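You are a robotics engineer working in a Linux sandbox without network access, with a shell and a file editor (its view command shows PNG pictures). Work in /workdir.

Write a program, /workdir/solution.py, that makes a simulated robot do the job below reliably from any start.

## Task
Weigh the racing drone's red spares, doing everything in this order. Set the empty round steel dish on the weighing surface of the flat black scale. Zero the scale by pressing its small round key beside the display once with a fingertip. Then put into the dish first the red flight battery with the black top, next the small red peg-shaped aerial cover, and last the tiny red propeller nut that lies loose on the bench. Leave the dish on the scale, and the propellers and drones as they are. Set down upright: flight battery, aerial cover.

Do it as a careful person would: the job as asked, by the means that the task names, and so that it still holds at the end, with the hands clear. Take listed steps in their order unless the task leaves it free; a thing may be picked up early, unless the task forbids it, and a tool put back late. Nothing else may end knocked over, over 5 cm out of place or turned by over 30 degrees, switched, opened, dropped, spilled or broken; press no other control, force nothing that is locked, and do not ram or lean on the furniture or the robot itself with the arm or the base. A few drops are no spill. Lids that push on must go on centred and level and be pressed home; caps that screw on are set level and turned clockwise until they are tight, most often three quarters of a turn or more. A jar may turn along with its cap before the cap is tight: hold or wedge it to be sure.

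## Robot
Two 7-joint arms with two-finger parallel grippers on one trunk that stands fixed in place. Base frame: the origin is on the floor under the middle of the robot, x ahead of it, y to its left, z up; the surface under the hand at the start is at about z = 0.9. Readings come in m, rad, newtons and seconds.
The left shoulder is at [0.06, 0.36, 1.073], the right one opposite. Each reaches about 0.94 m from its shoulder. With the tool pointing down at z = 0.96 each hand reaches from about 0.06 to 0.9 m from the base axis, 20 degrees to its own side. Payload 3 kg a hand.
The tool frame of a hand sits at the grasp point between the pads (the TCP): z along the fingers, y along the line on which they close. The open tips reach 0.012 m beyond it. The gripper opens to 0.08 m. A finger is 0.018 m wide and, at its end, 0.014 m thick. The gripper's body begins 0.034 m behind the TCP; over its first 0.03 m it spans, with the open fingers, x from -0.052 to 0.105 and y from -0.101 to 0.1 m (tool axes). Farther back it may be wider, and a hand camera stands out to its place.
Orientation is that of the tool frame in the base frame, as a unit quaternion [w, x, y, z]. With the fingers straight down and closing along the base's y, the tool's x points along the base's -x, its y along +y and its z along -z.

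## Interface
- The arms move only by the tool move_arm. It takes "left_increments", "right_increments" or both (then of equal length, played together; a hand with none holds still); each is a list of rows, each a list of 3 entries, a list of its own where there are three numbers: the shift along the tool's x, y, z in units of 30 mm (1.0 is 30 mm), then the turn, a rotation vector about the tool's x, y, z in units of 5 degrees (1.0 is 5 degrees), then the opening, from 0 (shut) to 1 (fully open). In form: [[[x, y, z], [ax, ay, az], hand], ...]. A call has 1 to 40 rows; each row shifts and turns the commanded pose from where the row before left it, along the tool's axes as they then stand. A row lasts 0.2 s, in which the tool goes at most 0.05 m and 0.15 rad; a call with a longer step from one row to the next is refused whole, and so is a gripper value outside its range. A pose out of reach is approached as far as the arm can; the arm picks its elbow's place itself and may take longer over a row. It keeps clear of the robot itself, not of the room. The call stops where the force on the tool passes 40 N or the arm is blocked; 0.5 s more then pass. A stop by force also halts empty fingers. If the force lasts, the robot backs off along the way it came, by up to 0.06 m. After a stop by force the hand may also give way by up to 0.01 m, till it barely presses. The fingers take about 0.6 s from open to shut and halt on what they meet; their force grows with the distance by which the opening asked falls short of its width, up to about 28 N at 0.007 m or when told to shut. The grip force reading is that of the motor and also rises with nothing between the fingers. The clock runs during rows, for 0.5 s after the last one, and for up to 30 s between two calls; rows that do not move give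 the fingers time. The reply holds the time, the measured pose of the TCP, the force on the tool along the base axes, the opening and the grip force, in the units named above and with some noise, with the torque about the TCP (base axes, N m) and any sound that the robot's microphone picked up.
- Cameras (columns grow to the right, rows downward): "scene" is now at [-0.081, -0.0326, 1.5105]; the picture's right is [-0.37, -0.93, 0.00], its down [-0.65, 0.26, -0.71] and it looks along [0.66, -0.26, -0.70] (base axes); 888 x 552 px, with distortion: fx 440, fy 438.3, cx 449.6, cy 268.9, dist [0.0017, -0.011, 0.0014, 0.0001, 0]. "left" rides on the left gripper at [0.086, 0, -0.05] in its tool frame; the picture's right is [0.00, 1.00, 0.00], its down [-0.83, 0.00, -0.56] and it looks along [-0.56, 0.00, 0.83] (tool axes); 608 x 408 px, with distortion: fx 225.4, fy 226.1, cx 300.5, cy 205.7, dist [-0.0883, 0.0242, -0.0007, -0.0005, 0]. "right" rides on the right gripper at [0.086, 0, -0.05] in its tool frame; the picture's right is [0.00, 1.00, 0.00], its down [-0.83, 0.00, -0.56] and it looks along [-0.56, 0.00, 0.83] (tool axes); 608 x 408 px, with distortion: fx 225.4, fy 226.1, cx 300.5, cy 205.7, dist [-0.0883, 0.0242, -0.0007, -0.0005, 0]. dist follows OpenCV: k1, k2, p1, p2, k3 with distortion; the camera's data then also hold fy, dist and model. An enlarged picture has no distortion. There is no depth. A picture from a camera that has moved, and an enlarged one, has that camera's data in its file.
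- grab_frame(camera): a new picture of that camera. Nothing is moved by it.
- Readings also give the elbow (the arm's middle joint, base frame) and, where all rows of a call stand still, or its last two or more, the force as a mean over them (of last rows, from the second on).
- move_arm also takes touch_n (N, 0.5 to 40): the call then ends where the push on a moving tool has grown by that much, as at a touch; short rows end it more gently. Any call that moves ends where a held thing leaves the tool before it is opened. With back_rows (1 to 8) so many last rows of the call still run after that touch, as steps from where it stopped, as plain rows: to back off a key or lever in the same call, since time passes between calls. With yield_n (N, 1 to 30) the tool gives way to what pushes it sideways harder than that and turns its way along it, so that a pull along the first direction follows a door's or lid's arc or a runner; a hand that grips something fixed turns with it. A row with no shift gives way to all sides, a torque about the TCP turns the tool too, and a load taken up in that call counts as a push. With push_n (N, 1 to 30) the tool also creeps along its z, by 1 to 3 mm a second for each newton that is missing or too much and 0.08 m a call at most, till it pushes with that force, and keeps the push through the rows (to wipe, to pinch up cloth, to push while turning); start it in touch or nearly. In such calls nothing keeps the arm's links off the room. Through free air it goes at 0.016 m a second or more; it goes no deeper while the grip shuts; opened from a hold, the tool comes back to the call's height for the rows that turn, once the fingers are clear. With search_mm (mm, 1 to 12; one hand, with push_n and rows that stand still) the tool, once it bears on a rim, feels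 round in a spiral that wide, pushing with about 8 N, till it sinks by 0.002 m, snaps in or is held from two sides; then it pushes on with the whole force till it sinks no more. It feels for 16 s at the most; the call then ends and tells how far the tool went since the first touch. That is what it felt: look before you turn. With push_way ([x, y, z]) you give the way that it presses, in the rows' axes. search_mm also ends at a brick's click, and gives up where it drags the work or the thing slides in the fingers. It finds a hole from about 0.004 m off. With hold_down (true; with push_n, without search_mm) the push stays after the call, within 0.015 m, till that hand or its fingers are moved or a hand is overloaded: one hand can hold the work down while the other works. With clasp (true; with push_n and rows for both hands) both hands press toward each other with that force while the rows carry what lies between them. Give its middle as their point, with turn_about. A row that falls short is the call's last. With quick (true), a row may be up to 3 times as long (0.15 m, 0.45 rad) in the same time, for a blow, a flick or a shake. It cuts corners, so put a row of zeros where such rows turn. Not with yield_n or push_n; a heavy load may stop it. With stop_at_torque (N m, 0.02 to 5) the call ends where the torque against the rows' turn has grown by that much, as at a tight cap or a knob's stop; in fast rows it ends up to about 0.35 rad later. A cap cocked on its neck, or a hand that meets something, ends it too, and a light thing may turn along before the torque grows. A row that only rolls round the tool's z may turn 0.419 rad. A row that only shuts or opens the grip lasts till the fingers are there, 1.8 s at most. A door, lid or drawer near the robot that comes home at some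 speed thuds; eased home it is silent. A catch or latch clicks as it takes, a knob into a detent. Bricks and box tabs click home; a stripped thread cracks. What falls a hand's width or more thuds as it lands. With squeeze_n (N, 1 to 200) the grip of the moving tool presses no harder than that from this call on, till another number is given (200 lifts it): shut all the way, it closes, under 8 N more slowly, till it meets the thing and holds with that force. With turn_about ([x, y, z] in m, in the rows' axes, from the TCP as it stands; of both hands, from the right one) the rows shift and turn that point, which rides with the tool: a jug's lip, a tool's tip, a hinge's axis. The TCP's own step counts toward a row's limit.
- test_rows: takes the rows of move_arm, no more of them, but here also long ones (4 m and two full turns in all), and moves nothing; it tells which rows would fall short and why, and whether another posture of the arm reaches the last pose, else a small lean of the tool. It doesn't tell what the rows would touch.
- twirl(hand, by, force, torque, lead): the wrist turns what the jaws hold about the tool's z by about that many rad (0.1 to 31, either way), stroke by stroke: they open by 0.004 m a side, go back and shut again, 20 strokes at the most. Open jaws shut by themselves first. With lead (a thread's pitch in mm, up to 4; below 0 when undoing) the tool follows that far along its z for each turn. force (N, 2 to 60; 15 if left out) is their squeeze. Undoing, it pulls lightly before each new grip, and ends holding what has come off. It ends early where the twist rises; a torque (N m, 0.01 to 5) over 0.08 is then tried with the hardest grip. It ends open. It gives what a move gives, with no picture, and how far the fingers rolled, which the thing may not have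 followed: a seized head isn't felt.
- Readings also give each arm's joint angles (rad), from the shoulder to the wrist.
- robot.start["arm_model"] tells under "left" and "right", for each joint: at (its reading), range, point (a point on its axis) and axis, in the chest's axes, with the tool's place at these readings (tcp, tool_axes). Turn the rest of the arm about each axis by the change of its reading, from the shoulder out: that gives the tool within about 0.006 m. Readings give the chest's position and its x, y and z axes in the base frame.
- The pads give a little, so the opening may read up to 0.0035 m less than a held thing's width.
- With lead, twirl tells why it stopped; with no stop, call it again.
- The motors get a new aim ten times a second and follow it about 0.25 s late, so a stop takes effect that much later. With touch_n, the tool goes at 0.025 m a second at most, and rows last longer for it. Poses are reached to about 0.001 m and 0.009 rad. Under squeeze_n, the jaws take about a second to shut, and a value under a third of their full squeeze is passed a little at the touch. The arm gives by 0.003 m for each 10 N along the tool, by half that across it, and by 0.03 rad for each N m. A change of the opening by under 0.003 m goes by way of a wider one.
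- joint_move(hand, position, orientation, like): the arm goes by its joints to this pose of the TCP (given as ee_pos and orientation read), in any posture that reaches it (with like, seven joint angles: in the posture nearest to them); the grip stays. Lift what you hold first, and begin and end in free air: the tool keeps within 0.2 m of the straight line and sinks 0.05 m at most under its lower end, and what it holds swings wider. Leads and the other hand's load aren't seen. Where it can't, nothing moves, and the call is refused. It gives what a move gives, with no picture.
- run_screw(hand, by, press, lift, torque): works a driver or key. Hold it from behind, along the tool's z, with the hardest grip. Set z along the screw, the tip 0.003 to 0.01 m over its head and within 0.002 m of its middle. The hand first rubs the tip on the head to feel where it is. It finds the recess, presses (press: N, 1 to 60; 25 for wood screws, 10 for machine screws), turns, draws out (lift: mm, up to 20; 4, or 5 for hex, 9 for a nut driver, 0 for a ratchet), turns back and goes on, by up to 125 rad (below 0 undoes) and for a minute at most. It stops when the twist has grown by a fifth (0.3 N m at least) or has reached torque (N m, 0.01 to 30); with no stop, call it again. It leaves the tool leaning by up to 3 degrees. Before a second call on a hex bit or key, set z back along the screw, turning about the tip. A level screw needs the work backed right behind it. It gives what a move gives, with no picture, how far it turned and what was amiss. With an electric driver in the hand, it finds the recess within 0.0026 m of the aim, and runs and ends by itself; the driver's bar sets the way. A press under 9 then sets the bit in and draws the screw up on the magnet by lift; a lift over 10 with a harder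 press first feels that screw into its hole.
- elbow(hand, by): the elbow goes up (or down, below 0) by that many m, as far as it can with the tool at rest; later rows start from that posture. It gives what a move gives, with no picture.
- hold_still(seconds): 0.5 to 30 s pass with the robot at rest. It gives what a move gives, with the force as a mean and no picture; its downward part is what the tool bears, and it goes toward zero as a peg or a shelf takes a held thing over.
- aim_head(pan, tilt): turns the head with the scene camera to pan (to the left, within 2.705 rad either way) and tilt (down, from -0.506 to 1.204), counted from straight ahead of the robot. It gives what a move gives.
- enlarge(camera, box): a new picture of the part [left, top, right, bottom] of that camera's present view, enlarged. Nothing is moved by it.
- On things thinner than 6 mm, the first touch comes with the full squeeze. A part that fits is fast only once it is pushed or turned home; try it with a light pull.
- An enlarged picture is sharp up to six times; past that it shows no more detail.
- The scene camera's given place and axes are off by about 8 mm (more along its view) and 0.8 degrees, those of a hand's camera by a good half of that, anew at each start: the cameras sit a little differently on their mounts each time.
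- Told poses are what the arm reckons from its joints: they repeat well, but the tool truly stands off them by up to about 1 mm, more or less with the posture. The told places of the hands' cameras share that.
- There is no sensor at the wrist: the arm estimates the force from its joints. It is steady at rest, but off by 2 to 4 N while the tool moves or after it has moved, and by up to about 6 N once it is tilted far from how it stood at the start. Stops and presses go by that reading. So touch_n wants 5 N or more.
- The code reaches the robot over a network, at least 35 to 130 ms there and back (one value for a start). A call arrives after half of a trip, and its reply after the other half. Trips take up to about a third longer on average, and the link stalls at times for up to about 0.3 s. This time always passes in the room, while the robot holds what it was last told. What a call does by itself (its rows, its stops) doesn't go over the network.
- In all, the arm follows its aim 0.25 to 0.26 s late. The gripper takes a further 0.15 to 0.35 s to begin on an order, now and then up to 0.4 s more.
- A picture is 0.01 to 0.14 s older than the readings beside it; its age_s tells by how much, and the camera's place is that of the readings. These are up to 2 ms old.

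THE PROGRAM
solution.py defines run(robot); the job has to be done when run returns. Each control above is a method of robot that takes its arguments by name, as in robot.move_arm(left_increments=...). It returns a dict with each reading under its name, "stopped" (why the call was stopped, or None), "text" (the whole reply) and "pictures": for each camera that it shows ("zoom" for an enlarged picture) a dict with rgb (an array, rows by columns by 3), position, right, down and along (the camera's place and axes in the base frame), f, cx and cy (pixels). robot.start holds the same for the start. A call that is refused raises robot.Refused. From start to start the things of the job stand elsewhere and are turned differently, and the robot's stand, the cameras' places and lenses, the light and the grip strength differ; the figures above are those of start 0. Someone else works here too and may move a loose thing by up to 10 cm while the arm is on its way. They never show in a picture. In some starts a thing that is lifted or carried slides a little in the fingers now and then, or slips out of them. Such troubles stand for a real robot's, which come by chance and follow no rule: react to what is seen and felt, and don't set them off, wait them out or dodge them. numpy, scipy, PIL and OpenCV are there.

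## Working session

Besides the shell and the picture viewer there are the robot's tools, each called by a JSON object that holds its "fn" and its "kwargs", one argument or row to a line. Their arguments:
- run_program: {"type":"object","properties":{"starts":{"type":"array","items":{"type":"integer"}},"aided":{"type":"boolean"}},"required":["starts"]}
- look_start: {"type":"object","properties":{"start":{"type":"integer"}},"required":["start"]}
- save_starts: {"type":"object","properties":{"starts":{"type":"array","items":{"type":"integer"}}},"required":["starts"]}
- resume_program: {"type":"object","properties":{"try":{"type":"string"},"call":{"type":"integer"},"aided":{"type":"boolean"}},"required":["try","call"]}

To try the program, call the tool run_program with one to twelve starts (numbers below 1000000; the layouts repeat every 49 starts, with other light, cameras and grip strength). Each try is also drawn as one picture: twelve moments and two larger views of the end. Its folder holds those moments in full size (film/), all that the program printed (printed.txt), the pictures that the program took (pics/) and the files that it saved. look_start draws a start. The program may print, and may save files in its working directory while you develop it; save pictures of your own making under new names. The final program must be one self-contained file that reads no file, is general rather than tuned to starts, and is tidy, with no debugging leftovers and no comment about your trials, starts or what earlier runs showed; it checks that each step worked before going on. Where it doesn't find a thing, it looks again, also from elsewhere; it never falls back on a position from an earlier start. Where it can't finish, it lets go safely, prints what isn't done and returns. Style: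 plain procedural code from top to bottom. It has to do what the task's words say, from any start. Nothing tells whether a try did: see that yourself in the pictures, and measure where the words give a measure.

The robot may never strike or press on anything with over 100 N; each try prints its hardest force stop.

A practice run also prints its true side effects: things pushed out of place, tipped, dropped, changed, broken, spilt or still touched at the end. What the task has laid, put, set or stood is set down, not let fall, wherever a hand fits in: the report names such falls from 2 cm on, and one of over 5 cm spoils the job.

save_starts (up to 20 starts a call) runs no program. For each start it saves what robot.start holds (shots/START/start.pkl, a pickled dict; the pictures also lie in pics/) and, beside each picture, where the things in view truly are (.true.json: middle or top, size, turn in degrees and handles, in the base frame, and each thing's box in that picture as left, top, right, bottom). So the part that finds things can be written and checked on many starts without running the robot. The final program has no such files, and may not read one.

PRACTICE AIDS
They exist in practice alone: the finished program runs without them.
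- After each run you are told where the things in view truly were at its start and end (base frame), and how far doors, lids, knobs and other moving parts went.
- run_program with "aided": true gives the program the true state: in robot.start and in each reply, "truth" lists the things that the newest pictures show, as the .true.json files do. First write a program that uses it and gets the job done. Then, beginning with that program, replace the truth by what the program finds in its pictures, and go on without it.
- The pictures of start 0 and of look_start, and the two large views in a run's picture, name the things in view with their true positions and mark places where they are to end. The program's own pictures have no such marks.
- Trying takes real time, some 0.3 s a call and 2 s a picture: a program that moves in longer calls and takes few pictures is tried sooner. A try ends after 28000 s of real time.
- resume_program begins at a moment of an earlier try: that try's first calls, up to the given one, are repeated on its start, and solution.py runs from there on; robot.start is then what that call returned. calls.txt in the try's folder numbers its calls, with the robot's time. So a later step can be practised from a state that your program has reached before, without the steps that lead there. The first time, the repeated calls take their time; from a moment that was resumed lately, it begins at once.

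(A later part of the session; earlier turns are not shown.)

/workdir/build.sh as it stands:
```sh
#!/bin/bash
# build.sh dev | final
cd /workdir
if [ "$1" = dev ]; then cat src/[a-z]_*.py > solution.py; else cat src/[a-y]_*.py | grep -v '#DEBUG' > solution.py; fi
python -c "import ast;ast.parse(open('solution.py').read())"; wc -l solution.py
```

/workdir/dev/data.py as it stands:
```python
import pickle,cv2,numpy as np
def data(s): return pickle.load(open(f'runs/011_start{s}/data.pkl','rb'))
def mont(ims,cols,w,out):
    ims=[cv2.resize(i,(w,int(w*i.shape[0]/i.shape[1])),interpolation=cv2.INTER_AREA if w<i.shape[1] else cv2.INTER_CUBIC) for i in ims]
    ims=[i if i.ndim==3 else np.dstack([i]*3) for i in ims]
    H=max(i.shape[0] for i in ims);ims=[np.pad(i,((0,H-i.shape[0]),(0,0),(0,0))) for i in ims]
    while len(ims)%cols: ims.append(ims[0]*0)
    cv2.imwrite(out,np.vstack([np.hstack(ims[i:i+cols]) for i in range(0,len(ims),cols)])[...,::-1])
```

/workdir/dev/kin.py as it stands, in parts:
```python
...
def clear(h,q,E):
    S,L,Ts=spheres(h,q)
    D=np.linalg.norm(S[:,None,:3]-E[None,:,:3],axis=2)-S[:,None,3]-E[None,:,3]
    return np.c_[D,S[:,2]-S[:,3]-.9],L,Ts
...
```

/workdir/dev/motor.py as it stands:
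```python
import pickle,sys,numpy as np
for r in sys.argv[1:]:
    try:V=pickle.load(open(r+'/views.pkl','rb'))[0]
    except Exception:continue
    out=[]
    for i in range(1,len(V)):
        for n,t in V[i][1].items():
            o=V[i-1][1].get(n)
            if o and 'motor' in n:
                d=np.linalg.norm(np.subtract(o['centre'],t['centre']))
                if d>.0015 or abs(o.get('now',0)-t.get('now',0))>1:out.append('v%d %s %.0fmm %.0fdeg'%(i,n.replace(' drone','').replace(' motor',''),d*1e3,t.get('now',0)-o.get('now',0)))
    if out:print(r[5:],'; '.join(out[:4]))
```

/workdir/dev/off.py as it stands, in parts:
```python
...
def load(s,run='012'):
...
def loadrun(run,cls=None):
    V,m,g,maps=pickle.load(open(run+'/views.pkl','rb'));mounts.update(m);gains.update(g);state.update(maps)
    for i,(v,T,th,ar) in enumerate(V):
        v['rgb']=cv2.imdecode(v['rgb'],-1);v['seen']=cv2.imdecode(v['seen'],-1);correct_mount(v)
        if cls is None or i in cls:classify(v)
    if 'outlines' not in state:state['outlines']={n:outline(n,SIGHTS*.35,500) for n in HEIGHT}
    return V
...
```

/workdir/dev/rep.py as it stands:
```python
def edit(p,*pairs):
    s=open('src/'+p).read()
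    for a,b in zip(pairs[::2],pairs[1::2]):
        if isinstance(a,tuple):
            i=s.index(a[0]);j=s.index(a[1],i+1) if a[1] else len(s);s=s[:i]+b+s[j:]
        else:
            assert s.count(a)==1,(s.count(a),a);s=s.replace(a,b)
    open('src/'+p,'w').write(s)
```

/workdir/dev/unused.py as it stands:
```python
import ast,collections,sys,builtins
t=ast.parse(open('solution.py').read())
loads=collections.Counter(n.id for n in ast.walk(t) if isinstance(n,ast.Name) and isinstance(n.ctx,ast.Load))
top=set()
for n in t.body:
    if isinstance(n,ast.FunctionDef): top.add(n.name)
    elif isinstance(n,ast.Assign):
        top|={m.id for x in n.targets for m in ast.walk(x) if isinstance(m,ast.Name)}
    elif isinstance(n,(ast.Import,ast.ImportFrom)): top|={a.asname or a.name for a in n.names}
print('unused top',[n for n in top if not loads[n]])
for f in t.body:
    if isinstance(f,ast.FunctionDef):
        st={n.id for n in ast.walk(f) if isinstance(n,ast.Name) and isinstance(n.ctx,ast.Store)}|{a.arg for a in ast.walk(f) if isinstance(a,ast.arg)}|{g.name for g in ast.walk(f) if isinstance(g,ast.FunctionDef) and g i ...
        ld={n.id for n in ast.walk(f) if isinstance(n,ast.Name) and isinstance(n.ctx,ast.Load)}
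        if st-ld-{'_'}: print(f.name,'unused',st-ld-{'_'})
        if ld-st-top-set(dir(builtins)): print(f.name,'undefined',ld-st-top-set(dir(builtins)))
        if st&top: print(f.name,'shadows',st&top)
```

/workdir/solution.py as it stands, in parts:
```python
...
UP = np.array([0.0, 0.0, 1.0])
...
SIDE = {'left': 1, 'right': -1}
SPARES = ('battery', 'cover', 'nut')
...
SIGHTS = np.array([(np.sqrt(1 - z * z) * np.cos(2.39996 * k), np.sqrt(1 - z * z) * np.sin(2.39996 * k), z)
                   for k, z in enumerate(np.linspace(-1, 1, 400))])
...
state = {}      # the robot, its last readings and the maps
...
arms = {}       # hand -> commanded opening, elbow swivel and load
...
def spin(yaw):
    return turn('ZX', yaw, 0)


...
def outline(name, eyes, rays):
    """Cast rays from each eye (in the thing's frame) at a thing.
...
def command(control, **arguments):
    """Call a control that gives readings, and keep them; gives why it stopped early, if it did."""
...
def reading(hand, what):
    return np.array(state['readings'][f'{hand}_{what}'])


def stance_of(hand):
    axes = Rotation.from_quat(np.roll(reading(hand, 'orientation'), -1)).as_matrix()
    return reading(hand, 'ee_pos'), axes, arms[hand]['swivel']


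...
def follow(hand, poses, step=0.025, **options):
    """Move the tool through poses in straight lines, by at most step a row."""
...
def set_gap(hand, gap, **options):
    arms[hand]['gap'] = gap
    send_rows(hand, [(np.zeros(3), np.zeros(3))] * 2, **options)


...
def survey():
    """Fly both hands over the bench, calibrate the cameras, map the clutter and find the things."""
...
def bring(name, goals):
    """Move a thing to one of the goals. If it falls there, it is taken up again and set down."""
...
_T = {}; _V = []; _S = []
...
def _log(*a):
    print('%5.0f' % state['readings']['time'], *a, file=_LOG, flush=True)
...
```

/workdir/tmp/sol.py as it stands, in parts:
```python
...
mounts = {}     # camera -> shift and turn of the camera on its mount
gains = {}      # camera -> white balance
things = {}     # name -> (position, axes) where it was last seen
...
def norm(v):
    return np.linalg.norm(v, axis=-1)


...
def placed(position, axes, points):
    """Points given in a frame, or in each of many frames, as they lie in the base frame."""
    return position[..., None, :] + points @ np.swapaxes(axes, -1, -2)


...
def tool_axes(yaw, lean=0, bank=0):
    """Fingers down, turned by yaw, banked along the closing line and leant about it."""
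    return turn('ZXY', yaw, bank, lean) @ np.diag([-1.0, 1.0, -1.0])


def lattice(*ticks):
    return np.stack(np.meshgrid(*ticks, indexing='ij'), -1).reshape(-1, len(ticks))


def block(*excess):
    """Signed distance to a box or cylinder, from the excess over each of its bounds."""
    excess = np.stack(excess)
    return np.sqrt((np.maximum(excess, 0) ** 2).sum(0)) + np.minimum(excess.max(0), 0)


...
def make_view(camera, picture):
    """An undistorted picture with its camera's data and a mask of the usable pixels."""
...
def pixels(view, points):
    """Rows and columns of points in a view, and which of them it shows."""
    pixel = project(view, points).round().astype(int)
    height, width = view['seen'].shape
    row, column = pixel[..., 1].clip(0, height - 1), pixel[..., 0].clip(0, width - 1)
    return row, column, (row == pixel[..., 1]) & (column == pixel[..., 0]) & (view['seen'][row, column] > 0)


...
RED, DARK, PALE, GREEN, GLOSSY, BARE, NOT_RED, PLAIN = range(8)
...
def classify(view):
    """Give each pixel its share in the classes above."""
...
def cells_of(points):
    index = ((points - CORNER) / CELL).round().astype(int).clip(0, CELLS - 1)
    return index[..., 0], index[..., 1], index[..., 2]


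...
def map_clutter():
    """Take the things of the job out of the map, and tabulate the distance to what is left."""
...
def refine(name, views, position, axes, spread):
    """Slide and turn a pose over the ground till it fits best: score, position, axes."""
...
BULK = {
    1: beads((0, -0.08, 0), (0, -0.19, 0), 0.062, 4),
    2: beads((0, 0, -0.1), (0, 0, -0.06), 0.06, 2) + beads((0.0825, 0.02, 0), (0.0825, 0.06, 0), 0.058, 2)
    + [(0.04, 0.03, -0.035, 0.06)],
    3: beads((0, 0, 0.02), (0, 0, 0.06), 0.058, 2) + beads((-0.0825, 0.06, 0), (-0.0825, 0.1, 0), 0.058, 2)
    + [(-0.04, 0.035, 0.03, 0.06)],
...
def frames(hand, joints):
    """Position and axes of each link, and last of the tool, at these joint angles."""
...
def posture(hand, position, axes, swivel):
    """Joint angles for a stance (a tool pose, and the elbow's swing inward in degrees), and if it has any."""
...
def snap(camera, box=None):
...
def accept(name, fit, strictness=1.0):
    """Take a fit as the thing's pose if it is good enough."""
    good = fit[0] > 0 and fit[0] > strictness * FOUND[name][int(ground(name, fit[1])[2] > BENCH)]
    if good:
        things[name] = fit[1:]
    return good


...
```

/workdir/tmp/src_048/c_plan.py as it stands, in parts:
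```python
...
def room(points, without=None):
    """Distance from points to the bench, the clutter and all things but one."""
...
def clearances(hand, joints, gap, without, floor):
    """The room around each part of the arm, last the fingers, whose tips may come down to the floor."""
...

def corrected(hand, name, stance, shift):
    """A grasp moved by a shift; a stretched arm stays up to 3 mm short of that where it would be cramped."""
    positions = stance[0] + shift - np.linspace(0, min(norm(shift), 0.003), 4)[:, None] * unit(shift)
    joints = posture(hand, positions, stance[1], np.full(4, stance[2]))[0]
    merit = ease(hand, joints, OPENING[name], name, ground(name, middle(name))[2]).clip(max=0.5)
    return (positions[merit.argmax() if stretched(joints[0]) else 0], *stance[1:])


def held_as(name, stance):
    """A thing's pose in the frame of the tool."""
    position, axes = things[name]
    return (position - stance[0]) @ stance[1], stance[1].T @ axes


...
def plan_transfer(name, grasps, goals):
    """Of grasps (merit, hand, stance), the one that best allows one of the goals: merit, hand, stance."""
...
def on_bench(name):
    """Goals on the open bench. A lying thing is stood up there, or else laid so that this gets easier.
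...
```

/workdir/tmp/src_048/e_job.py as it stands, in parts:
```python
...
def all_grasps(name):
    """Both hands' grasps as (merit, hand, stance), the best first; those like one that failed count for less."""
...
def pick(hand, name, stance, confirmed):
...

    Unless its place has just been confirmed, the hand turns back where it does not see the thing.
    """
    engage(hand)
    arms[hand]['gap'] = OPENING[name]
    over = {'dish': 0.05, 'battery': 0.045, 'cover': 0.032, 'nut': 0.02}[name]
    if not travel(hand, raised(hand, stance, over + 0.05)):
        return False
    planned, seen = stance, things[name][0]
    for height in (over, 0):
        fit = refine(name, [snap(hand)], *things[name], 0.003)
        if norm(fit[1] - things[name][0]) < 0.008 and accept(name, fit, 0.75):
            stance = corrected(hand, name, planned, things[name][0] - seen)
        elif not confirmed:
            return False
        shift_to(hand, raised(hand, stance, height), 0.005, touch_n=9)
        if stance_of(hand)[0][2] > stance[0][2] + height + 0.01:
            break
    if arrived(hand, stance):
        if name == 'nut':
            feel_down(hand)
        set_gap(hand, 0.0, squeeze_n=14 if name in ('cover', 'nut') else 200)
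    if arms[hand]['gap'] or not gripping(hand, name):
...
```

```bash
cd /workdir && awk '/pick cover/{c++} c==1' runs/049_start1005/log.txt | sed -E 's/ +/ /g' | grep -E "pick|accept|gap 0.0[12]|HELD" | (head -8; echo ...; grep HELD) | cut -c1-170; echo; for d in runs/0[34]*_start*; do [ -f $d/log.txt ] || continue; awk -v d=$d '/pick cover l/{if(!c){c=1}} c==1&&/accept/{t=$0; sub(/.*TRUE/,"",t); sub(/yaw.*/,"",t)} c==1&&/gap 0.0[012]/{s=$0; sub(/.* m l/,"",s); sub(/ q.*gap/," gap",s); sub(/F.*/,"",s); c=2} c==2&&/(HELD cover|left the tool)/{h=$0; sub(/.*HELD cover/,"",h); if(h~/left the/)h="SLIP"; print substr(d,6),s,t,h; c=3}' $d/log.txt; done | grep "0.927" | sed -E 's/ +/ /g; s/yaw [-0-9.]+//' | cut -c1-190
```

```text
 99 pick cover l [0.9199, 0.0251, 0.9245] y165 l52 b12 s87 [78 9 9 39 32 44 5 6]
 146 accept -> cover True 0.85 [0.926 0.022 0.914] z[0. 0. 1.] yaw 0 TRUE [0.927, 0.024, 0.914] yaw -90.0 tilt 0 foot 0.9
 151 accept -> cover True 0.87 [0.926 0.023 0.914] z[0. 0. 1.] yaw 0 TRUE [0.927, 0.024, 0.914] yaw -90.0 tilt 0 foot 0.9
 156 #133 m l [0.9201, 0.0246, 0.926] y165 l52 b12 s87 sw92 q 0.8,1.7,-1.6,0.7 gap 0.0197 F [-2.2, 0.1, 2.5] 
 157 #134 j l [0.9205, 0.0245, 0.9451] y165 l53 b12 s87 sw90 q 0.8,1.7,-1.5,0.7 gap 0.0191 F [-3.6, -0.7, -0.7] 
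 157 pick -> True
 161 #135 j l [0.9208, 0.0243, 0.9487] y165 l53 b12 s87 sw84 q 0.8,1.6,-1.4,0.7 gap 0.0191 F [-2.4, -0.7, -1.5] 
 162 #136 j l [0.9151, 0.0215, 0.9509] y167 l53 b12 s85 sw84 q 0.9,1.6,-1.4,0.8 gap 0.0191 F [-1.9, -0.6, -0.4] 
...

030_start12 [0.9201, 0.0239, 0.9227] y164 l54 b12 s86 sw80 gap 0.0206 [0.927, 0.024, 0.914] [ 0.716 -0.044 0.94 ] TRUE [0.718, -0.046, 0.94]  tilt 5 foot 0.924
030_start15 [0.92, 0.0253, 0.9223] y169 l53 b7 s86 sw81 gap 0.0202 [0.927, 0.024, 0.914] SLIP
030_start3 [0.9251, 0.0725, 0.9259] y174 l42 b6 s29 sw31 gap 0.0208 [0.927, 0.073, 0.914] [ 0.559 -0.116 0.939] TRUE [0.56, -0.117, 0.94]  tilt 0 foot 0.925
031_start25 [0.9204, 0.0252, 0.9226] y164 l54 b9 s86 sw86 gap 0.0214 [0.927, 0.023, 0.914] [ 0.692 -0.08 0.939] TRUE [0.694, -0.082, 0.939]  tilt 1 foot 0.924
035_start16 [0.9257, 0.0728, 0.9267] y174 l44 b6 s33 sw34 gap 0.0199 [0.927, 0.073, 0.914] [ 0.548 -0.104 0.934] TRUE [0.548, -0.106, 0.934]  tilt 3 foot 0.919
036_start15 [0.9207, 0.0252, 0.9232] y172 l52 b8 s84 sw85 gap 0.021 [0.927, 0.024, 0.914] SLIP
038_start15 [0.921, 0.0265, 0.9237] y165 l53 b10 s84 sw81 gap 0.0207 [0.927, 0.024, 0.914] SLIP
038_start37 [0.9269, 0.0741, 0.9265] y177 l43 b9 s31 sw30 gap 0.0195 [0.927, 0.073, 0.914] [ 0.561 -0.128 0.934] TRUE [0.559, -0.13, 0.932]  tilt 7 foot 0.915
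038_start38 [0.9272, 0.0729, 0.9258] y-177 l44 b8 s32 sw34 gap 0.0202 [0.927, 0.073, 0.914] [ 0.56 -0.116 0.934] TRUE [0.56, -0.118, 0.934]  tilt 3 foot 0.918
038_start43 [0.9272, 0.0745, 0.9264] y173 l45 b7 s26 sw25 gap 0.0196 [0.927, 0.074, 0.914] SLIP
038_start61 [0.9203, 0.0243, 0.9231] y165 l54 b9 s86 sw89 gap 0.0209 [0.927, 0.024, 0.914] [ 0.715 -0.044 0.933] TRUE [0.716, -0.046, 0.933]  tilt 3 foot 0.918
042_start52 [0.9279, 0.0725, 0.9262] y176 l44 b9 s30 sw32 gap 0.0201 [0.927, 0.073, 0.914] [ 0.572 -0.127 0.933] TRUE [0.57, -0.129, 0.934]  tilt 1 foot 0.919
042_start74 [0.9211, 0.0231, 0.9228] y167 l53 b12 s87 sw84 gap 0.0221 [0.927, 0.024, 0.914] [ 0.692 -0.092 0.933] TRUE [0.692, -0.094, 0.932]  tilt 11 foot 0.914
044_start12 [0.9189, 0.024, 0.9221] y166 l53 b12 s86 sw83 gap 0.0208 [0.927, 0.024, 0.914] [ 0.727 -0.032 0.933] TRUE [0.729, -0.034, 0.932]  tilt 6 foot 0.916
044_start15 [0.9208, 0.0262, 0.9231] y164 l52 b7 s82 sw81 gap 0.021 [0.927, 0.024, 0.914] [ 0.716 -0.033 0.933] TRUE [0.717, -0.034, 0.933]  tilt 3 foot 0.918
044_start25 [0.9204, 0.0238, 0.9238] y166 l54 b12 s86 sw89 gap 0.0207 [0.927, 0.023, 0.914] [ 0.691 -0.093 0.934] TRUE [0.693, -0.095, 0.934]  tilt 5 foot 0.918
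044_start74 [0.9208, 0.0254, 0.9231] y166 l54 b12 s84 sw84 gap 0.0218 [0.927, 0.024, 0.914] [ 0.668 -0.152 0.933] TRUE [0.666, -0.154, 0.933]  tilt 8 foot 0.916
045_start3 [0.9253, 0.0724, 0.9259] y178 l43 b8 s31 sw30 gap 0.0208 [0.927, 0.073, 0.914] [ 0.572 -0.128 0.934] TRUE [0.571, -0.13, 0.933]  tilt 1 foot 0.918
046_start14 [0.9274, 0.0737, 0.9236] y-179 l43 b9 s30 sw33 gap 0.0211 [0.927, 0.073, 0.914] [ 0.56 -0.116 0.933] TRUE [0.558, -0.118, 0.932]  tilt 10 foot 0.915
047_start16 [0.9267, 0.072, 0.9268] y177 l43 b9 s44 sw44 gap 0.0199 [0.927, 0.073, 0.914] [ 0.692 -0.044 0.933] TRUE [0.69, -0.046, 0.933]  tilt 4 foot 0.917
049_start1005 [0.9201, 0.0246, 0.926] y165 l52 b12 s87 sw92 gap 0.0197 [0.927, 0.024, 0.914] [ 0.692 -0.079 0.934] TRUE [0.694, -0.081, 0.934]  tilt 7 foot 0.918
```

```bash
cd /workdir && cat > dev/m32.py <<'EOF'
from m10 import *
def motor(st):
    q,ok=posture('left',*st);ch=frames('left',q);out=[]
    for l in (2,3):
        S=np.array(BULK[l]);P=placed(*ch[l],S[:,:3])
        out.append((block(norm(P[...,:2]-[.35,.283])-.014,P[...,2]-1.066)-S[:,3]).min(-1))
    return 1000*np.minimum(*out),q[...,3]
if __name__=='__main__':
  for n,p,y,l,b,s,res in [('030_12',[.9201,.0239,.9227],164,54,12,80,'?'),('030_15',[.92,.0253,.9223],169,53,7,81,'?'),('031_25',[.9204,.0252,.9226],164,54,9,86,'?'),('036_15',[.9207,.0252,.9232],172,52,8,85,'?'),('038_15',[.921,.0265,.9237],165,53,10,81,'?'),('038_61',[.9203,.0243,.9231],165,54,9,89,'?'),('042_74',[.9211,.0231,.9228],167,53,12,84,17),('044_12',[.9189,.024,.9221],166,53,12,83,0),('044_15',[.9208,.0262,.9231],164,52,7,81,14),('044_25',[.9204,.0238,.9238],166,54,12,89,0),('044_74',[.9208,.0254,.9231],166,54,12,84,.6),('049',[.9201,.0246,.926],165,52,12,92,0),('048',[.9181,.0255,.9241],166,52,3,84,19)]:
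    print(n,'%.1f q4 %.2f'%motor((np.array(p),tool_axes(y,l,b),float(s))),res)
  p=np.array([.9205,.025,.923])
  for b in (0,6,12,18,24):
    for l in (48,52,56,60,64):
        Y,S=lattice(range(130,200,2),range(60,125,3)).T
        c,q=motor((np.tile(p,(len(Y),1)),tool_axes(Y,l,b),S));c[~posture('left',p,tool_axes(Y,l,b),S)[1]]=-99;k=c.argmax();print('b%d l%d: %.0f y%d s%d'%(b,l,c[k],Y[k],S[k]),end=' | ')
    print()
EOF
python dev/m32.py; python dev/motor.py runs/03*_start{12,15,25,61}
```

```text
030_12 9.6 q4 0.64 ?
030_15 10.4 q4 0.63 ?
031_25 12.8 q4 0.64 ?
036_15 8.1 q4 0.61 ?
038_15 9.0 q4 0.63 ?
038_61 12.4 q4 0.64 ?
042_74 5.9 q4 0.60 17
044_12 14.4 q4 0.65 0
044_15 7.1 q4 0.62 14
044_25 12.3 q4 0.64 0
044_74 11.2 q4 0.64 0.6
049 10.3 q4 0.66 0
048 17.8 q4 0.66 19
b0 l48: -4 y160 s87 | b0 l52: 9 y160 s87 | b0 l56: 11 y162 s81 | b0 l60: 12 y182 s81 | b0 l64: 18 y142 s87 | 
b6 l48: -2 y166 s87 | b6 l52: 10 y164 s87 | b6 l56: 13 y162 s84 | b6 l60: 12 y184 s81 | b6 l64: 14 y142 s84 | 
b12 l48: 1 y172 s87 | b12 l52: 11 y168 s87 | b12 l56: 13 y162 s84 | b12 l60: 12 y190 s81 | b12 l64: 14 y192 s81 | 
b18 l48: 6 y176 s87 | b18 l52: 12 y168 s87 | b18 l56: 14 y164 s84 | b18 l60: 13 y194 s81 | b18 l64: 14 y196 s81 | 
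b24 l48: 10 y180 s87 | b24 l52: 14 y170 s87 | b24 l56: 16 y162 s87 | b24 l60: 13 y198 s81 | b24 l64: 14 y198 s78 | 
036_start15 v40 research front right 0mm 6deg
037_start15 v38 research rear right 3mm 13deg; v38 research front right 2mm 26deg
```

View /workdir/runs/048_start1005/pics/148_left.png

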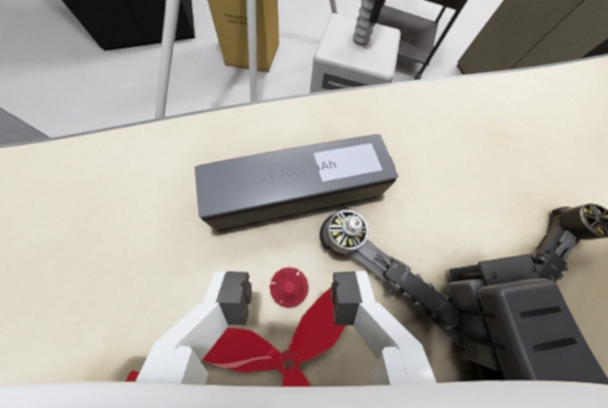

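```bash
cd /workdir && cat > dev/m31.py <<'EOF'
from off import *
import json
mounts.update({c:np.zeros(6) for c in('left','right','scene')});ims=[]
for f in sorted(glob.glob('runs/048_start1005/pics/*_left.json')):
    if int(f.split('/')[-1][:3])<130:continue
    j=json.load(open(f));j['rgb']=cv2.imread(f[:-4]+'png')[...,::-1];v=make_view('left',j)
    R=v['axes']@np.array([[0,1,0],[-.829,0,-.559],[-.559,0,.829]]);p=v['position']-R@[.086,0,-.05]
    gains['left']=np.ones(3,np.float32);classify(v)
    G=lattice(np.arange(.915,.97,.001),np.arange(-.01,.06,.001),[.912]);r,c,s=pixels(v,G);m=(v['classes'][r,c,RED]>128).reshape(55,-1)
    k=ndimage.distance_transform_edt(np.pad(m,1))[1:-1,1:-1].argmax()
    print(f[-13:-10],np.round(p,4).tolist(),Rotation.from_matrix(R@np.diag([-1.,1,-1])).as_euler('ZXY',degrees=True).round(),'cover',G[k])
    ims.append(cv2.resize(v['rgb'],(380,255)))
while len(ims)%4:ims.append(0*ims[0])
cv2.imwrite('tmp/a.png',np.vstack([np.hstack(ims[i:i+4]) for i in range(0,len(ims),4)])[...,::-1])
EOF
python dev/m31.py; sed -n 160,204p runs/048_start1005/calls.txt | awk '{printf "%s:%s ", $1, substr($4,1,1)}'
```

```text
140 [0.9182, 0.0256, 1.0073] [166.   4.  58.] cover [0.931 0.026 0.912]
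148 [0.9191, 0.0251, 0.9566] [166.   3.  54.] cover [0.93  0.027 0.912]
171 [0.8223, 0.0665, 1.0023] [180.  -0.  35.] cover [0.928 0.029 0.912]
175 [0.7961, 0.074, 1.0209] [160.  -0.  15.] cover [0.927 0.028 0.912]
178 [0.7956, 0.0741, 1.0217] [160.  -0.  15.] cover [0.928 0.027 0.912]
192 [0.9214, 0.0235, 1.0074] [164.   8.  60.] cover [0.934 0.024 0.912]
200 [0.9221, 0.0238, 0.9567] [164.   8.  57.] cover [0.934 0.025 0.912]
219 [0.8247, 0.0652, 1.0011] [180.  -0.  35.] cover [0.944 0.025 0.912]
225 [0.8252, 0.0628, 1.0009] [160.   0.  35.] cover [0.946 0.023 0.912]
229 [0.8241, 0.0616, 1.0018] [160.  -0.  35.] cover [0.946 0.022 0.912]
160:j 161:j 162:j 163:j 164:j 165:j 166:j 167:h 168:g 169:j 170:j 171:j 172:j 173:j 174:h 175:g 176:j 177:j 178:j 179:m 180:m 181:j 182:m 183:j 184:j 185:j 186:j 187:j 188:j 189:m 190:e 191:m 192:h 193:g 194:m 195:m 196:m 197:h 198:g 199:m 200:m 201:h 202:g 203:e 204:m 
```

View /workdir/tmp/a.png

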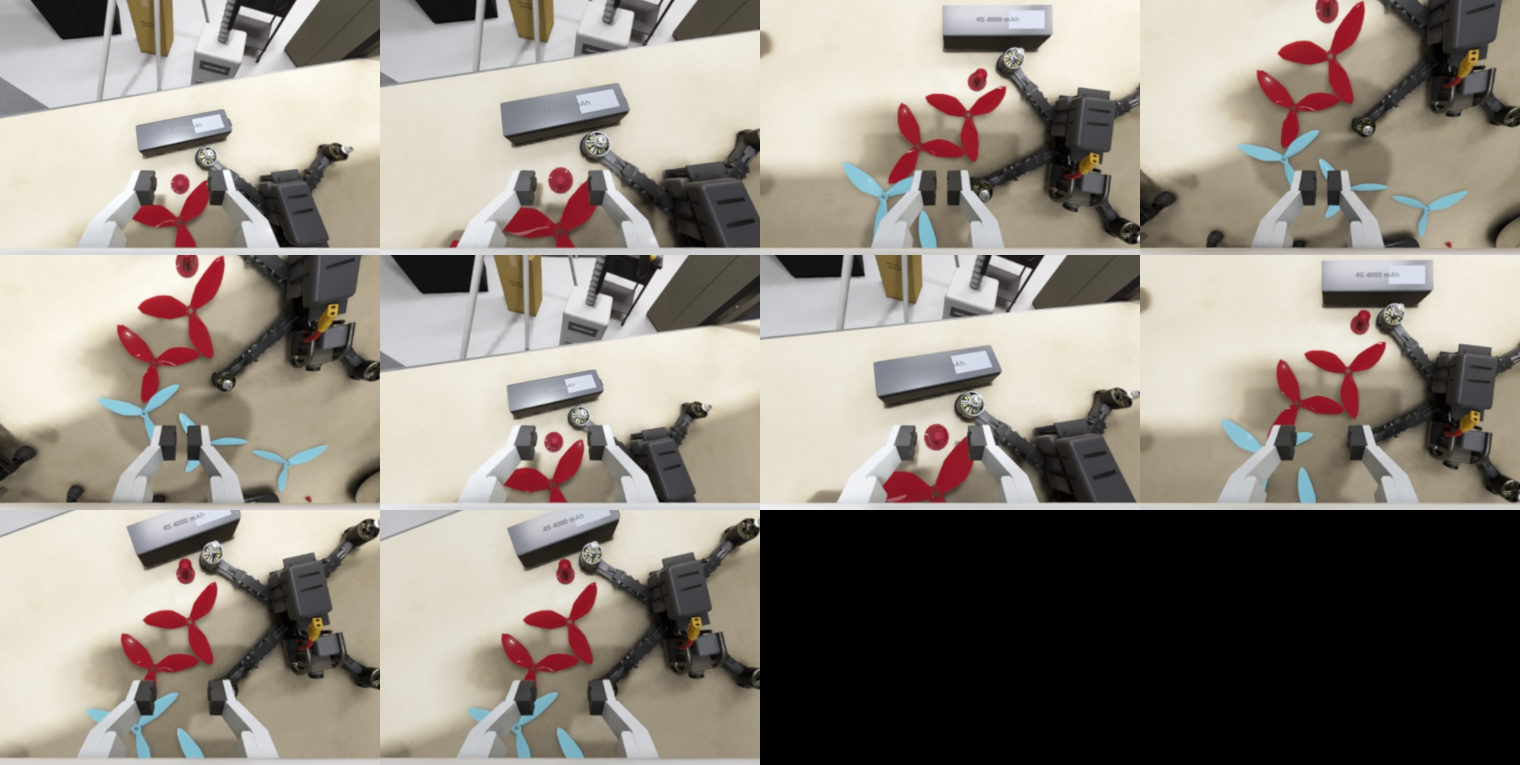

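```bash
cd /workdir && cat > dev/short.py <<'EOF'

def _run(robot):
    state.update(robot=robot, readings=robot.start, set_aside=[], failed=[], bumps=0,
                 outlines={name: outline(name, 0.35 * SIGHTS, 500) for name in ('scale', *SPARES)})
    mounts.update({camera: np.zeros(6) for camera in ('scene', 'left', 'right')})
    arms.update({hand: {'gap': 0.08, 'swivel': 0.0, 'drift': 0.0, 'load': None, 'parked': True} for hand in SIDE})
    survey(); bring('cover', on_bench)
    h = 'left' if not arms['left']['parked'] else 'right'
    yaw = Rotation.from_matrix(stance_of(h)[1] @ np.diag([-1., 1, -1])).as_euler('ZXY', degrees=True)[0]; back = spin(yaw)[:, 0]
    def true():
        robot.grab_frame(camera=h); t = _T['aerial cover']; return np.array(t['centre']), t['tilt']
    home = true()[0]; sq = 14 if _T['flight battery']['centre'][0] < .62 else 7
    for z, lean, bank in ((.923, 53, 12), (.926, 53, 12), (.920, 53, 12), (.923, 53, 4), (.925, 57, 12)):
        for short in (.006, .008, .0095, .011, .0125):
            c, tilt = true()
            if tilt > 30: return
            A = tool_axes(yaw, lean, bank); p = c * [1, 1, 0] + UP * z + short * back; q = home * [1, 1, 0] + UP * z + short * back
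            arms[h]['gap'] = .038; follow(h, [(p + UP * .02, A), (p, A)], .006); p0 = stance_of(h)[0]
            set_gap(h, 0.0, squeeze_n=sq); g0 = reading(h, 'finger_gap'); c1, t1 = true()
            follow(h, [(p + UP * .015, A)], .008); command('hold_still', seconds=8); g1 = reading(h, 'finger_gap'); c2, t2 = true()
            _log('EXP sq%d z%.4f l%d b%d short %.1f gap %.1f %.1f out %.1f tilt %s lifted out %.1f dz %.1f tilt %s' % (sq, p0[2], lean, bank, 1e3 * (p0 - c) @ back, 1e3 * g0, 1e3 * g1, 1e3 * (c - c1) @ back, t1, 1e3 * (c - c2) @ back, 1e3 * (c2 - c)[2], t2))
            follow(h, [(q + UP * .006, A), (q, A)], .004); set_gap(h, .038)
            if g1 < .011: break
EOF
./build.sh dev; cat dev/short.py >> solution.py
```

```text
1679 solution.py
```

{"fn": "run_program", "kwargs": {
  "starts": [12,25],
  "aided": true
}}

```text
start 12: the program ran to its end; ended at 356 s after 243 calls; force stops 0; side effects: aerial mount tipped; picture: runs/050_start12/film.png
truly, at the start (base frame, m): steel parts dish middle [0.47, -0.22, 0.921], turned -90.0 degrees; kitchen scale pan top [0.432, 0.06, 0.918], turned 90.0 degrees; kitchen scale tare button middle [0.524, 0.109, 0.919], slid to -0.0 (shut 0.0, open 0.002); flight battery middle [0.598, -0.185, 0.939], turned -156.0 degrees; dish top [0.47, -0.22, 0.914], turned -90.0 degrees; aerial cover middle [0.927, 0.024, 0.914], turned -90.0 degrees; propeller nut middle [0.477, -0.076, 0.903], turned -90.0 degrees; propeller nut middle [0.389, -0.342, 0.993], turned -90.0 degrees; propeller nut middle [0.521, 0.202, 1.072], turned -90.0 degrees; large anticlockwise propeller middle [0.372, -0.353, 0.986], turned -150.0 degrees; propeller nut middle [0.599, -0.325, 0.993], turned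 -90.0 degrees; large clockwise propeller middle [0.617, -0.333, 0.986], turned -22.0 degrees; survey drone front right motor middle [0.389, -0.342, 0.976], turned to 0.0 degrees (shut 0.0, open 360.0); research drone rear right motor middle [0.521, 0.202, 1.054], turned to -0.0 degrees (shut 0.0, open 360.0); survey drone front left motor middle [0.599, -0.325, 0.976], turned to 0.0 degrees (shut 0.0, open 360.0); survey drone middle [0.511, -0.478, 1.004], turned -90.0 degrees
truly, at the end (base frame, m): steel parts dish middle [0.47, -0.22, 0.921], turned -90.0 degrees; kitchen scale pan top [0.432, 0.06, 0.918], turned 90.0 degrees; kitchen scale tare button middle [0.524, 0.109, 0.919], slid to -0.0 (shut 0.0, open 0.002); flight battery middle [0.598, -0.185, 0.939], turned -156.0 degrees; dish top [0.47, -0.22, 0.914], turned -90.0 degrees; aerial cover middle [0.765, -0.04, 0.91], turned 52.0 degrees; propeller nut middle [0.477, -0.076, 0.903], turned -90.0 degrees; far racing drone front left motor middle [0.788, 0.02, 0.919], turned to -0.0 degrees (shut 0.0, open 360.0); propeller nut middle [0.788, 0.02, 0.936], turned -90.0 degrees; far racing drone front right motor middle [0.737, -0.159, 0.919], turned to -0.0 degrees (shut 0.0, open 360.0); propeller nut middle [0.737, -0.159, 0.936], turned -90.0 degrees; medium clockwise propeller middle [0.606, -0.034, 0.904], turned 44.0 degrees; medium anticlockwise propeller middle [0.683, 0.064, 0.904], turned -105.0 degrees; racing drone middle [0.844, -0.094, 0.936], turned -90.0 degrees; small clockwise propeller middle [0.891, 0.046, 0.904], turned 65.0 degrees; small anticlockwise propeller middle [0.841, 0.088, 0.904], turned -97.0 degrees
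truly, parts that move: kitchen scale tare button slides from 0 (shut) to 2 (open) mm: -0 at the start, -0 to -0 on the way, -0 at the end; survey drone front right motor turns from 0 (shut) to 360 (open) degrees: 0 at the start, 0 to 0 on the way, 0 at the end; research drone rear right motor turns from 0 (shut) to 360 (open) degrees: -0 at the start, -0 to -0 on the way, -0 at the end; survey drone front left motor turns from 0 (shut) to 360 (open) degrees: 0 at the start, 0 to 0 on the way, 0 at the end; research drone front left motor turns from 0 (shut) to 360 (open) degrees: -0 at the start, -0 to -0 on the way, -0 at the end; research drone front right motor turns from 0 (shut) to 360 (open) degrees: -0 at the start, -0 to -0 on the way, -0 at the end; research drone rear left motor turns from 0 (shut) to 360 (open) degrees: -0 at the start, -0 to -0 on the way, -0 at the end; second research drone front right motor turns from 0 (shut) to 360 (open) degrees: -0 at the start, -0 to -0 on the way, -0 at the end

start 25: the program ran to its end; ended at 434 s after 282 calls; force stops 0; side effects: aerial mount tipped; picture: runs/050_start25/film.png
truly, at the start (base frame, m): steel parts dish middle [0.47, -0.22, 0.921], turned -90.0 degrees; kitchen scale pan top [0.432, 0.06, 0.918], turned 90.0 degrees; kitchen scale tare button middle [0.524, 0.108, 0.919], slid to -0.0 (shut 0.0, open 0.002); flight battery middle [0.647, -0.245, 0.939], turned -5.0 degrees; dish top [0.47, -0.22, 0.914], turned -90.0 degrees; aerial cover middle [0.927, 0.023, 0.914], turned -90.0 degrees; propeller nut middle [0.477, -0.076, 0.903], turned -90.0 degrees; propeller nut middle [0.521, 0.201, 1.072], turned -90.0 degrees; research drone rear right motor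 middle [0.521, 0.201, 1.054], turned to -0.0 degrees (shut 0.0, open 360.0); propeller nut middle [0.755, 0.302, 1.07], turned -90.0 degrees; second research drone front right motor middle [0.755, 0.302, 1.052], turned to -0.0 degrees (shut 0.0, open 360.0); propeller nut middle [0.389, -0.343, 0.993], turned -90.0 degrees; large anticlockwise propeller middle [0.372, -0.353, 0.986], turned -150.0 degrees; survey drone front right motor middle [0.389, -0.343, 0.976], turned to 0.0 degrees (shut 0.0, open 360.0); propeller nut middle [0.598, -0.325, 0.993], turned -90.0 degrees; propeller nut middle [0.645, 0.422, 1.072], turned -90.0 degrees
truly, at the end (base frame, m): steel parts dish middle [0.47, -0.22, 0.921], turned -90.0 degrees; kitchen scale pan top [0.432, 0.06, 0.918], turned 90.0 degrees; kitchen scale tare button middle [0.524, 0.108, 0.919], slid to -0.0 (shut 0.0, open 0.002); flight battery middle [0.647, -0.245, 0.939], turned -5.0 degrees; dish top [0.47, -0.22, 0.914], turned -90.0 degrees; aerial cover middle [0.744, -0.124, 0.91], turned 149.0 degrees; propeller nut middle [0.477, -0.076, 0.903], turned -90.0 degrees; far racing drone front right motor middle [0.737, -0.159, 0.919], turned to -0.0 degrees (shut 0.0, open 360.0); propeller nut middle [0.737, -0.159, 0.936], turned -90.0 degrees; medium clockwise propeller middle [0.606, -0.034, 0.904], turned 44.0 degrees; far racing drone front left motor middle [0.788, 0.02, 0.919], turned to -0.0 degrees (shut 0.0, open 360.0); propeller nut middle [0.788, 0.02, 0.936], turned -90.0 degrees; medium anticlockwise propeller middle [0.683, 0.063, 0.904], turned -105.0 degrees; racing drone middle [0.844, -0.094, 0.936], turned -90.0 degrees; small clockwise propeller middle [0.891, 0.046, 0.904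], turned 65.0 degrees; small anticlockwise propeller middle [0.841, 0.088, 0.904], turned -97.0 degrees
truly, parts that move: kitchen scale tare button slides from 0 (shut) to 2 (open) mm: -0 at the start, -0 to -0 on the way, -0 at the end; research drone rear right motor turns from 0 (shut) to 360 (open) degrees: -0 at the start, -0 to -0 on the way, -0 at the end; second research drone front right motor turns from 0 (shut) to 360 (open) degrees: -0 at the start, -0 to -0 on the way, -0 at the end; survey drone front right motor turns from 0 (shut) to 360 (open) degrees: 0 at the start, 0 to 0 on the way, 0 at the end; survey drone front left motor turns from 0 (shut) to 360 (open) degrees: 0 at the start, 0 to 0 on the way, 0 at the end; research drone front left motor turns from 0 (shut) to 360 (open) degrees: -0 at the start, -0 to -0 on the way, -0 at the end; research drone front right motor turns from 0 (shut) to 360 (open) degrees: -0 at the start, -0 to -0 on the way, -0 at the end; research drone rear left motor turns from 0 (shut) to 360 (open) degrees: -0 at the start, -0 to -0 on the way, -0 at the end
```

```bash
cd /workdir && grep -h EXP runs/050_start*/log.txt | cut -c11-
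```

```text
sq14 z0.9237 l53 b12 short 6.1 gap 20.4 20.4 out -0.2 tilt 2 lifted out 0.4 dz 14.0 tilt 4
sq14 z0.9210 l53 b12 short 7.6 gap 21.2 20.8 out 0.1 tilt 2 lifted out 0.4 dz 16.0 tilt 6
sq14 z0.9231 l53 b12 short 9.8 gap 17.4 0.0 out 1.4 tilt 6 lifted out 15.8 dz 0.0 tilt 0
sq14 z0.9261 l53 b12 short 5.8 gap 19.5 19.3 out 0.1 tilt 2 lifted out 0.1 dz 14.0 tilt 5
sq14 z0.9268 l53 b12 short 8.0 gap 17.4 0.2 out 0.1 tilt 5 lifted out 11.3 dz 0.0 tilt 0
sq14 z0.9208 l53 b12 short 6.0 gap 22.1 21.4 out 0.1 tilt 2 lifted out 0.4 dz 14.0 tilt 5
sq14 z0.9206 l53 b12 short 7.7 gap 21.8 21.6 out 0.1 tilt 2 lifted out 0.1 dz 14.0 tilt 5
sq14 z0.9208 l53 b12 short 9.5 gap 18.9 0.0 out 1.6 tilt 7 lifted out 46.4 dz -4.0 tilt 102
sq7 z0.9243 l53 b12 short 5.7 gap 20.7 20.7 out 0.7 tilt 1 lifted out 0.7 dz 14.0 tilt 3
sq7 z0.9232 l53 b12 short 8.5 gap 18.4 0.0 out 1.9 tilt 5 lifted out 9.2 dz 0.0 tilt 0
sq7 z0.9212 l53 b12 short 5.8 gap 22.4 22.4 out -0.3 tilt 1 lifted out 1.9 dz 20.0 tilt 1
sq7 z0.9266 l53 b12 short 7.9 gap 19.0 0.0 out -0.1 tilt 3 lifted out 8.7 dz 0.0 tilt 0
sq7 z0.9209 l53 b12 short 6.3 gap 23.1 21.8 out 0.9 tilt 1 lifted out 1.7 dz 14.0 tilt 8
sq7 z0.9206 l53 b12 short 7.7 gap 22.8 22.4 out -0.5 tilt 1 lifted out -0.1 dz 15.0 tilt 3
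sq7 z0.9206 l53 b12 short 8.6 gap 22.4 0.0 out -0.3 tilt 1 lifted out 12.3 dz 0.0 tilt 0
sq7 z0.9167 l53 b4 short 6.2 gap 23.8 23.8 out -0.5 tilt 1 lifted out 0.0 dz 22.0 tilt 1
sq7 z0.9231 l53 b4 short 8.2 gap 14.3 4.8 out 8.5 tilt 1 lifted out 15.3 dz 0.0 tilt 0
sq7 z0.9249 l57 b12 short 5.8 gap 20.7 20.4 out 0.9 tilt 2 lifted out 0.7 dz 15.0 tilt 3
sq7 z0.9234 l57 b12 short 7.9 gap 20.7 19.7 out 0.7 tilt 3 lifted out 0.7 dz 15.0 tilt 10
sq7 z0.9247 l57 b12 short 9.9 gap 18.4 0.0 out 0.7 tilt 4 lifted out 60.3 dz -4.0 tilt 101
```

```bash
cd /workdir && cat > tmp/e.py <<'EOF'
import sys; sys.path.insert(0,'dev')
from rep import edit
edit('c_plan.py', ('def corrected(', 'def held_as('), '')
edit('e_job.py', '''    planned, seen = stance, things[name][0]
    for height in (over, 0):
        fit = refine(name, [snap(hand)], *things[name], 0.003)
        if norm(fit[1] - things[name][0]) < 0.008 and accept(name, fit, 0.75):
            stance = corrected(hand, name, planned, things[name][0] - seen)
''','''    for height in (over, 0):
        fit = refine(name, [snap(hand)], *things[name], 0.003)
        shift = fit[1] - things[name][0]
        if norm(shift) < 0.008 and accept(name, fit, 0.75):
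            stance = (stance[0] + shift, *stance[1:])
''')
EOF
python tmp/e.py; cat > dev/m33.py <<'EOF'
from m32 import *
for r in sys.argv[1:]:
    V=loadrun('runs/'+r,[]);things.clear();things.update(next(v[2] for v in V if len(v[2])==5));map_clutter()
    m,h,st=plan_transfer('cover',all_grasps('cover'),on_bench('cover'))
    q=posture(h,*st)[0];S=np.array(BULK[7]);P=placed(*frames(h,q)[7],S[:,:3]);c=room(P,'cover')-S[:,3];k=c.argmin()
    sh=np.array([.927,.024,.9])-things['cover'][0]
    print(r,d(h,st),np.round(1000*clearances(h,q,.038,'cover',.9)).astype(int)[[1,2,6,7]],'short %.1f'%(1e3*norm((st[0]-things['cover'][0])[:2])),'cyl %.1f'%motor((st[0]+sh,*st[1:]))[0],'sph',S[k,:3],'at',P[k,:2],'low %.0f'%(1e3*(P[k,2]-S[k,3]-.9)),'map %.0f'%(1e3*ndimage.maximum_filter(state['heights'],5)[cells_of(P[k])[:2]]))
EOF
python dev/m33.py 044_start{12,15,25,74} 049_start1005 042_start74 038_start15
```

```text
044_start12 l [0.919 0.024 0.922] y165 l55 b3 s84 [11  9  5  4] short 6.5 cyl 11.2 sph [-0.047  0.012 -0.053] at [0.848 0.03 ] low 9 map 4
044_start15 l [0.921 0.026 0.923] y168 l52 b0 s83 [4 4 2 5] short 6.3 cyl 6.0 sph [-0.047  0.012 -0.053] at [0.849 0.029] low 12 map 12
044_start25 l [0.919 0.023 0.923] y169 l53 b11 s86 [9 8 5 6] short 6.5 cyl 11.0 sph [-0.047  0.012 -0.053] at [0.848 0.025] low 13 map 8
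044_start74 l [0.921 0.026 0.922] y165 l55 b8 s85 [4 4 3 5] short 6.5 cyl 11.8 sph [-0.047  0.012 -0.053] at [0.85  0.031] low 11 map 12
049_start1005 l [0.92  0.025 0.924] y169 l53 b3 s85 [9 8 4 5] short 5.6 cyl 5.6 sph [-0.047  0.012 -0.053] at [0.848 0.027] low 14 map 12
042_start74 l [0.921 0.026 0.923] y167 l54 b9 s86 [7 6 4 6] short 6.4 cyl 11.0 sph [-0.047 -0.012 -0.053] at [0.854 0.052] low 8 map 8
038_start15 l [0.921 0.026 0.923] y166 l53 b6 s84 [6 6 4 4] short 6.5 cyl 10.1 sph [-0.047  0.012 -0.053] at [0.849 0.031] low 12 map 8
```

```bash
cd /workdir && sed -i "s/| grep -v '#DEBUG' > solution.py/| grep -v '#DEBUG' | sed -e :a -e '\/^\\\\n*\$\/{\$d;N;ba' -e '}' > solution.py/" build.sh && ./build.sh final && python dev/unused.py; awk 'length>120' solution.py; tail -2 solution.py | cat -A; cp solution.py tmp/final_051.py; cp -r src tmp/src_051
```

```text
1588 solution.py
unused top ['run']
on_scale unused {'_name'}
            put(hand, on_bench)$
        park(hand)$
```

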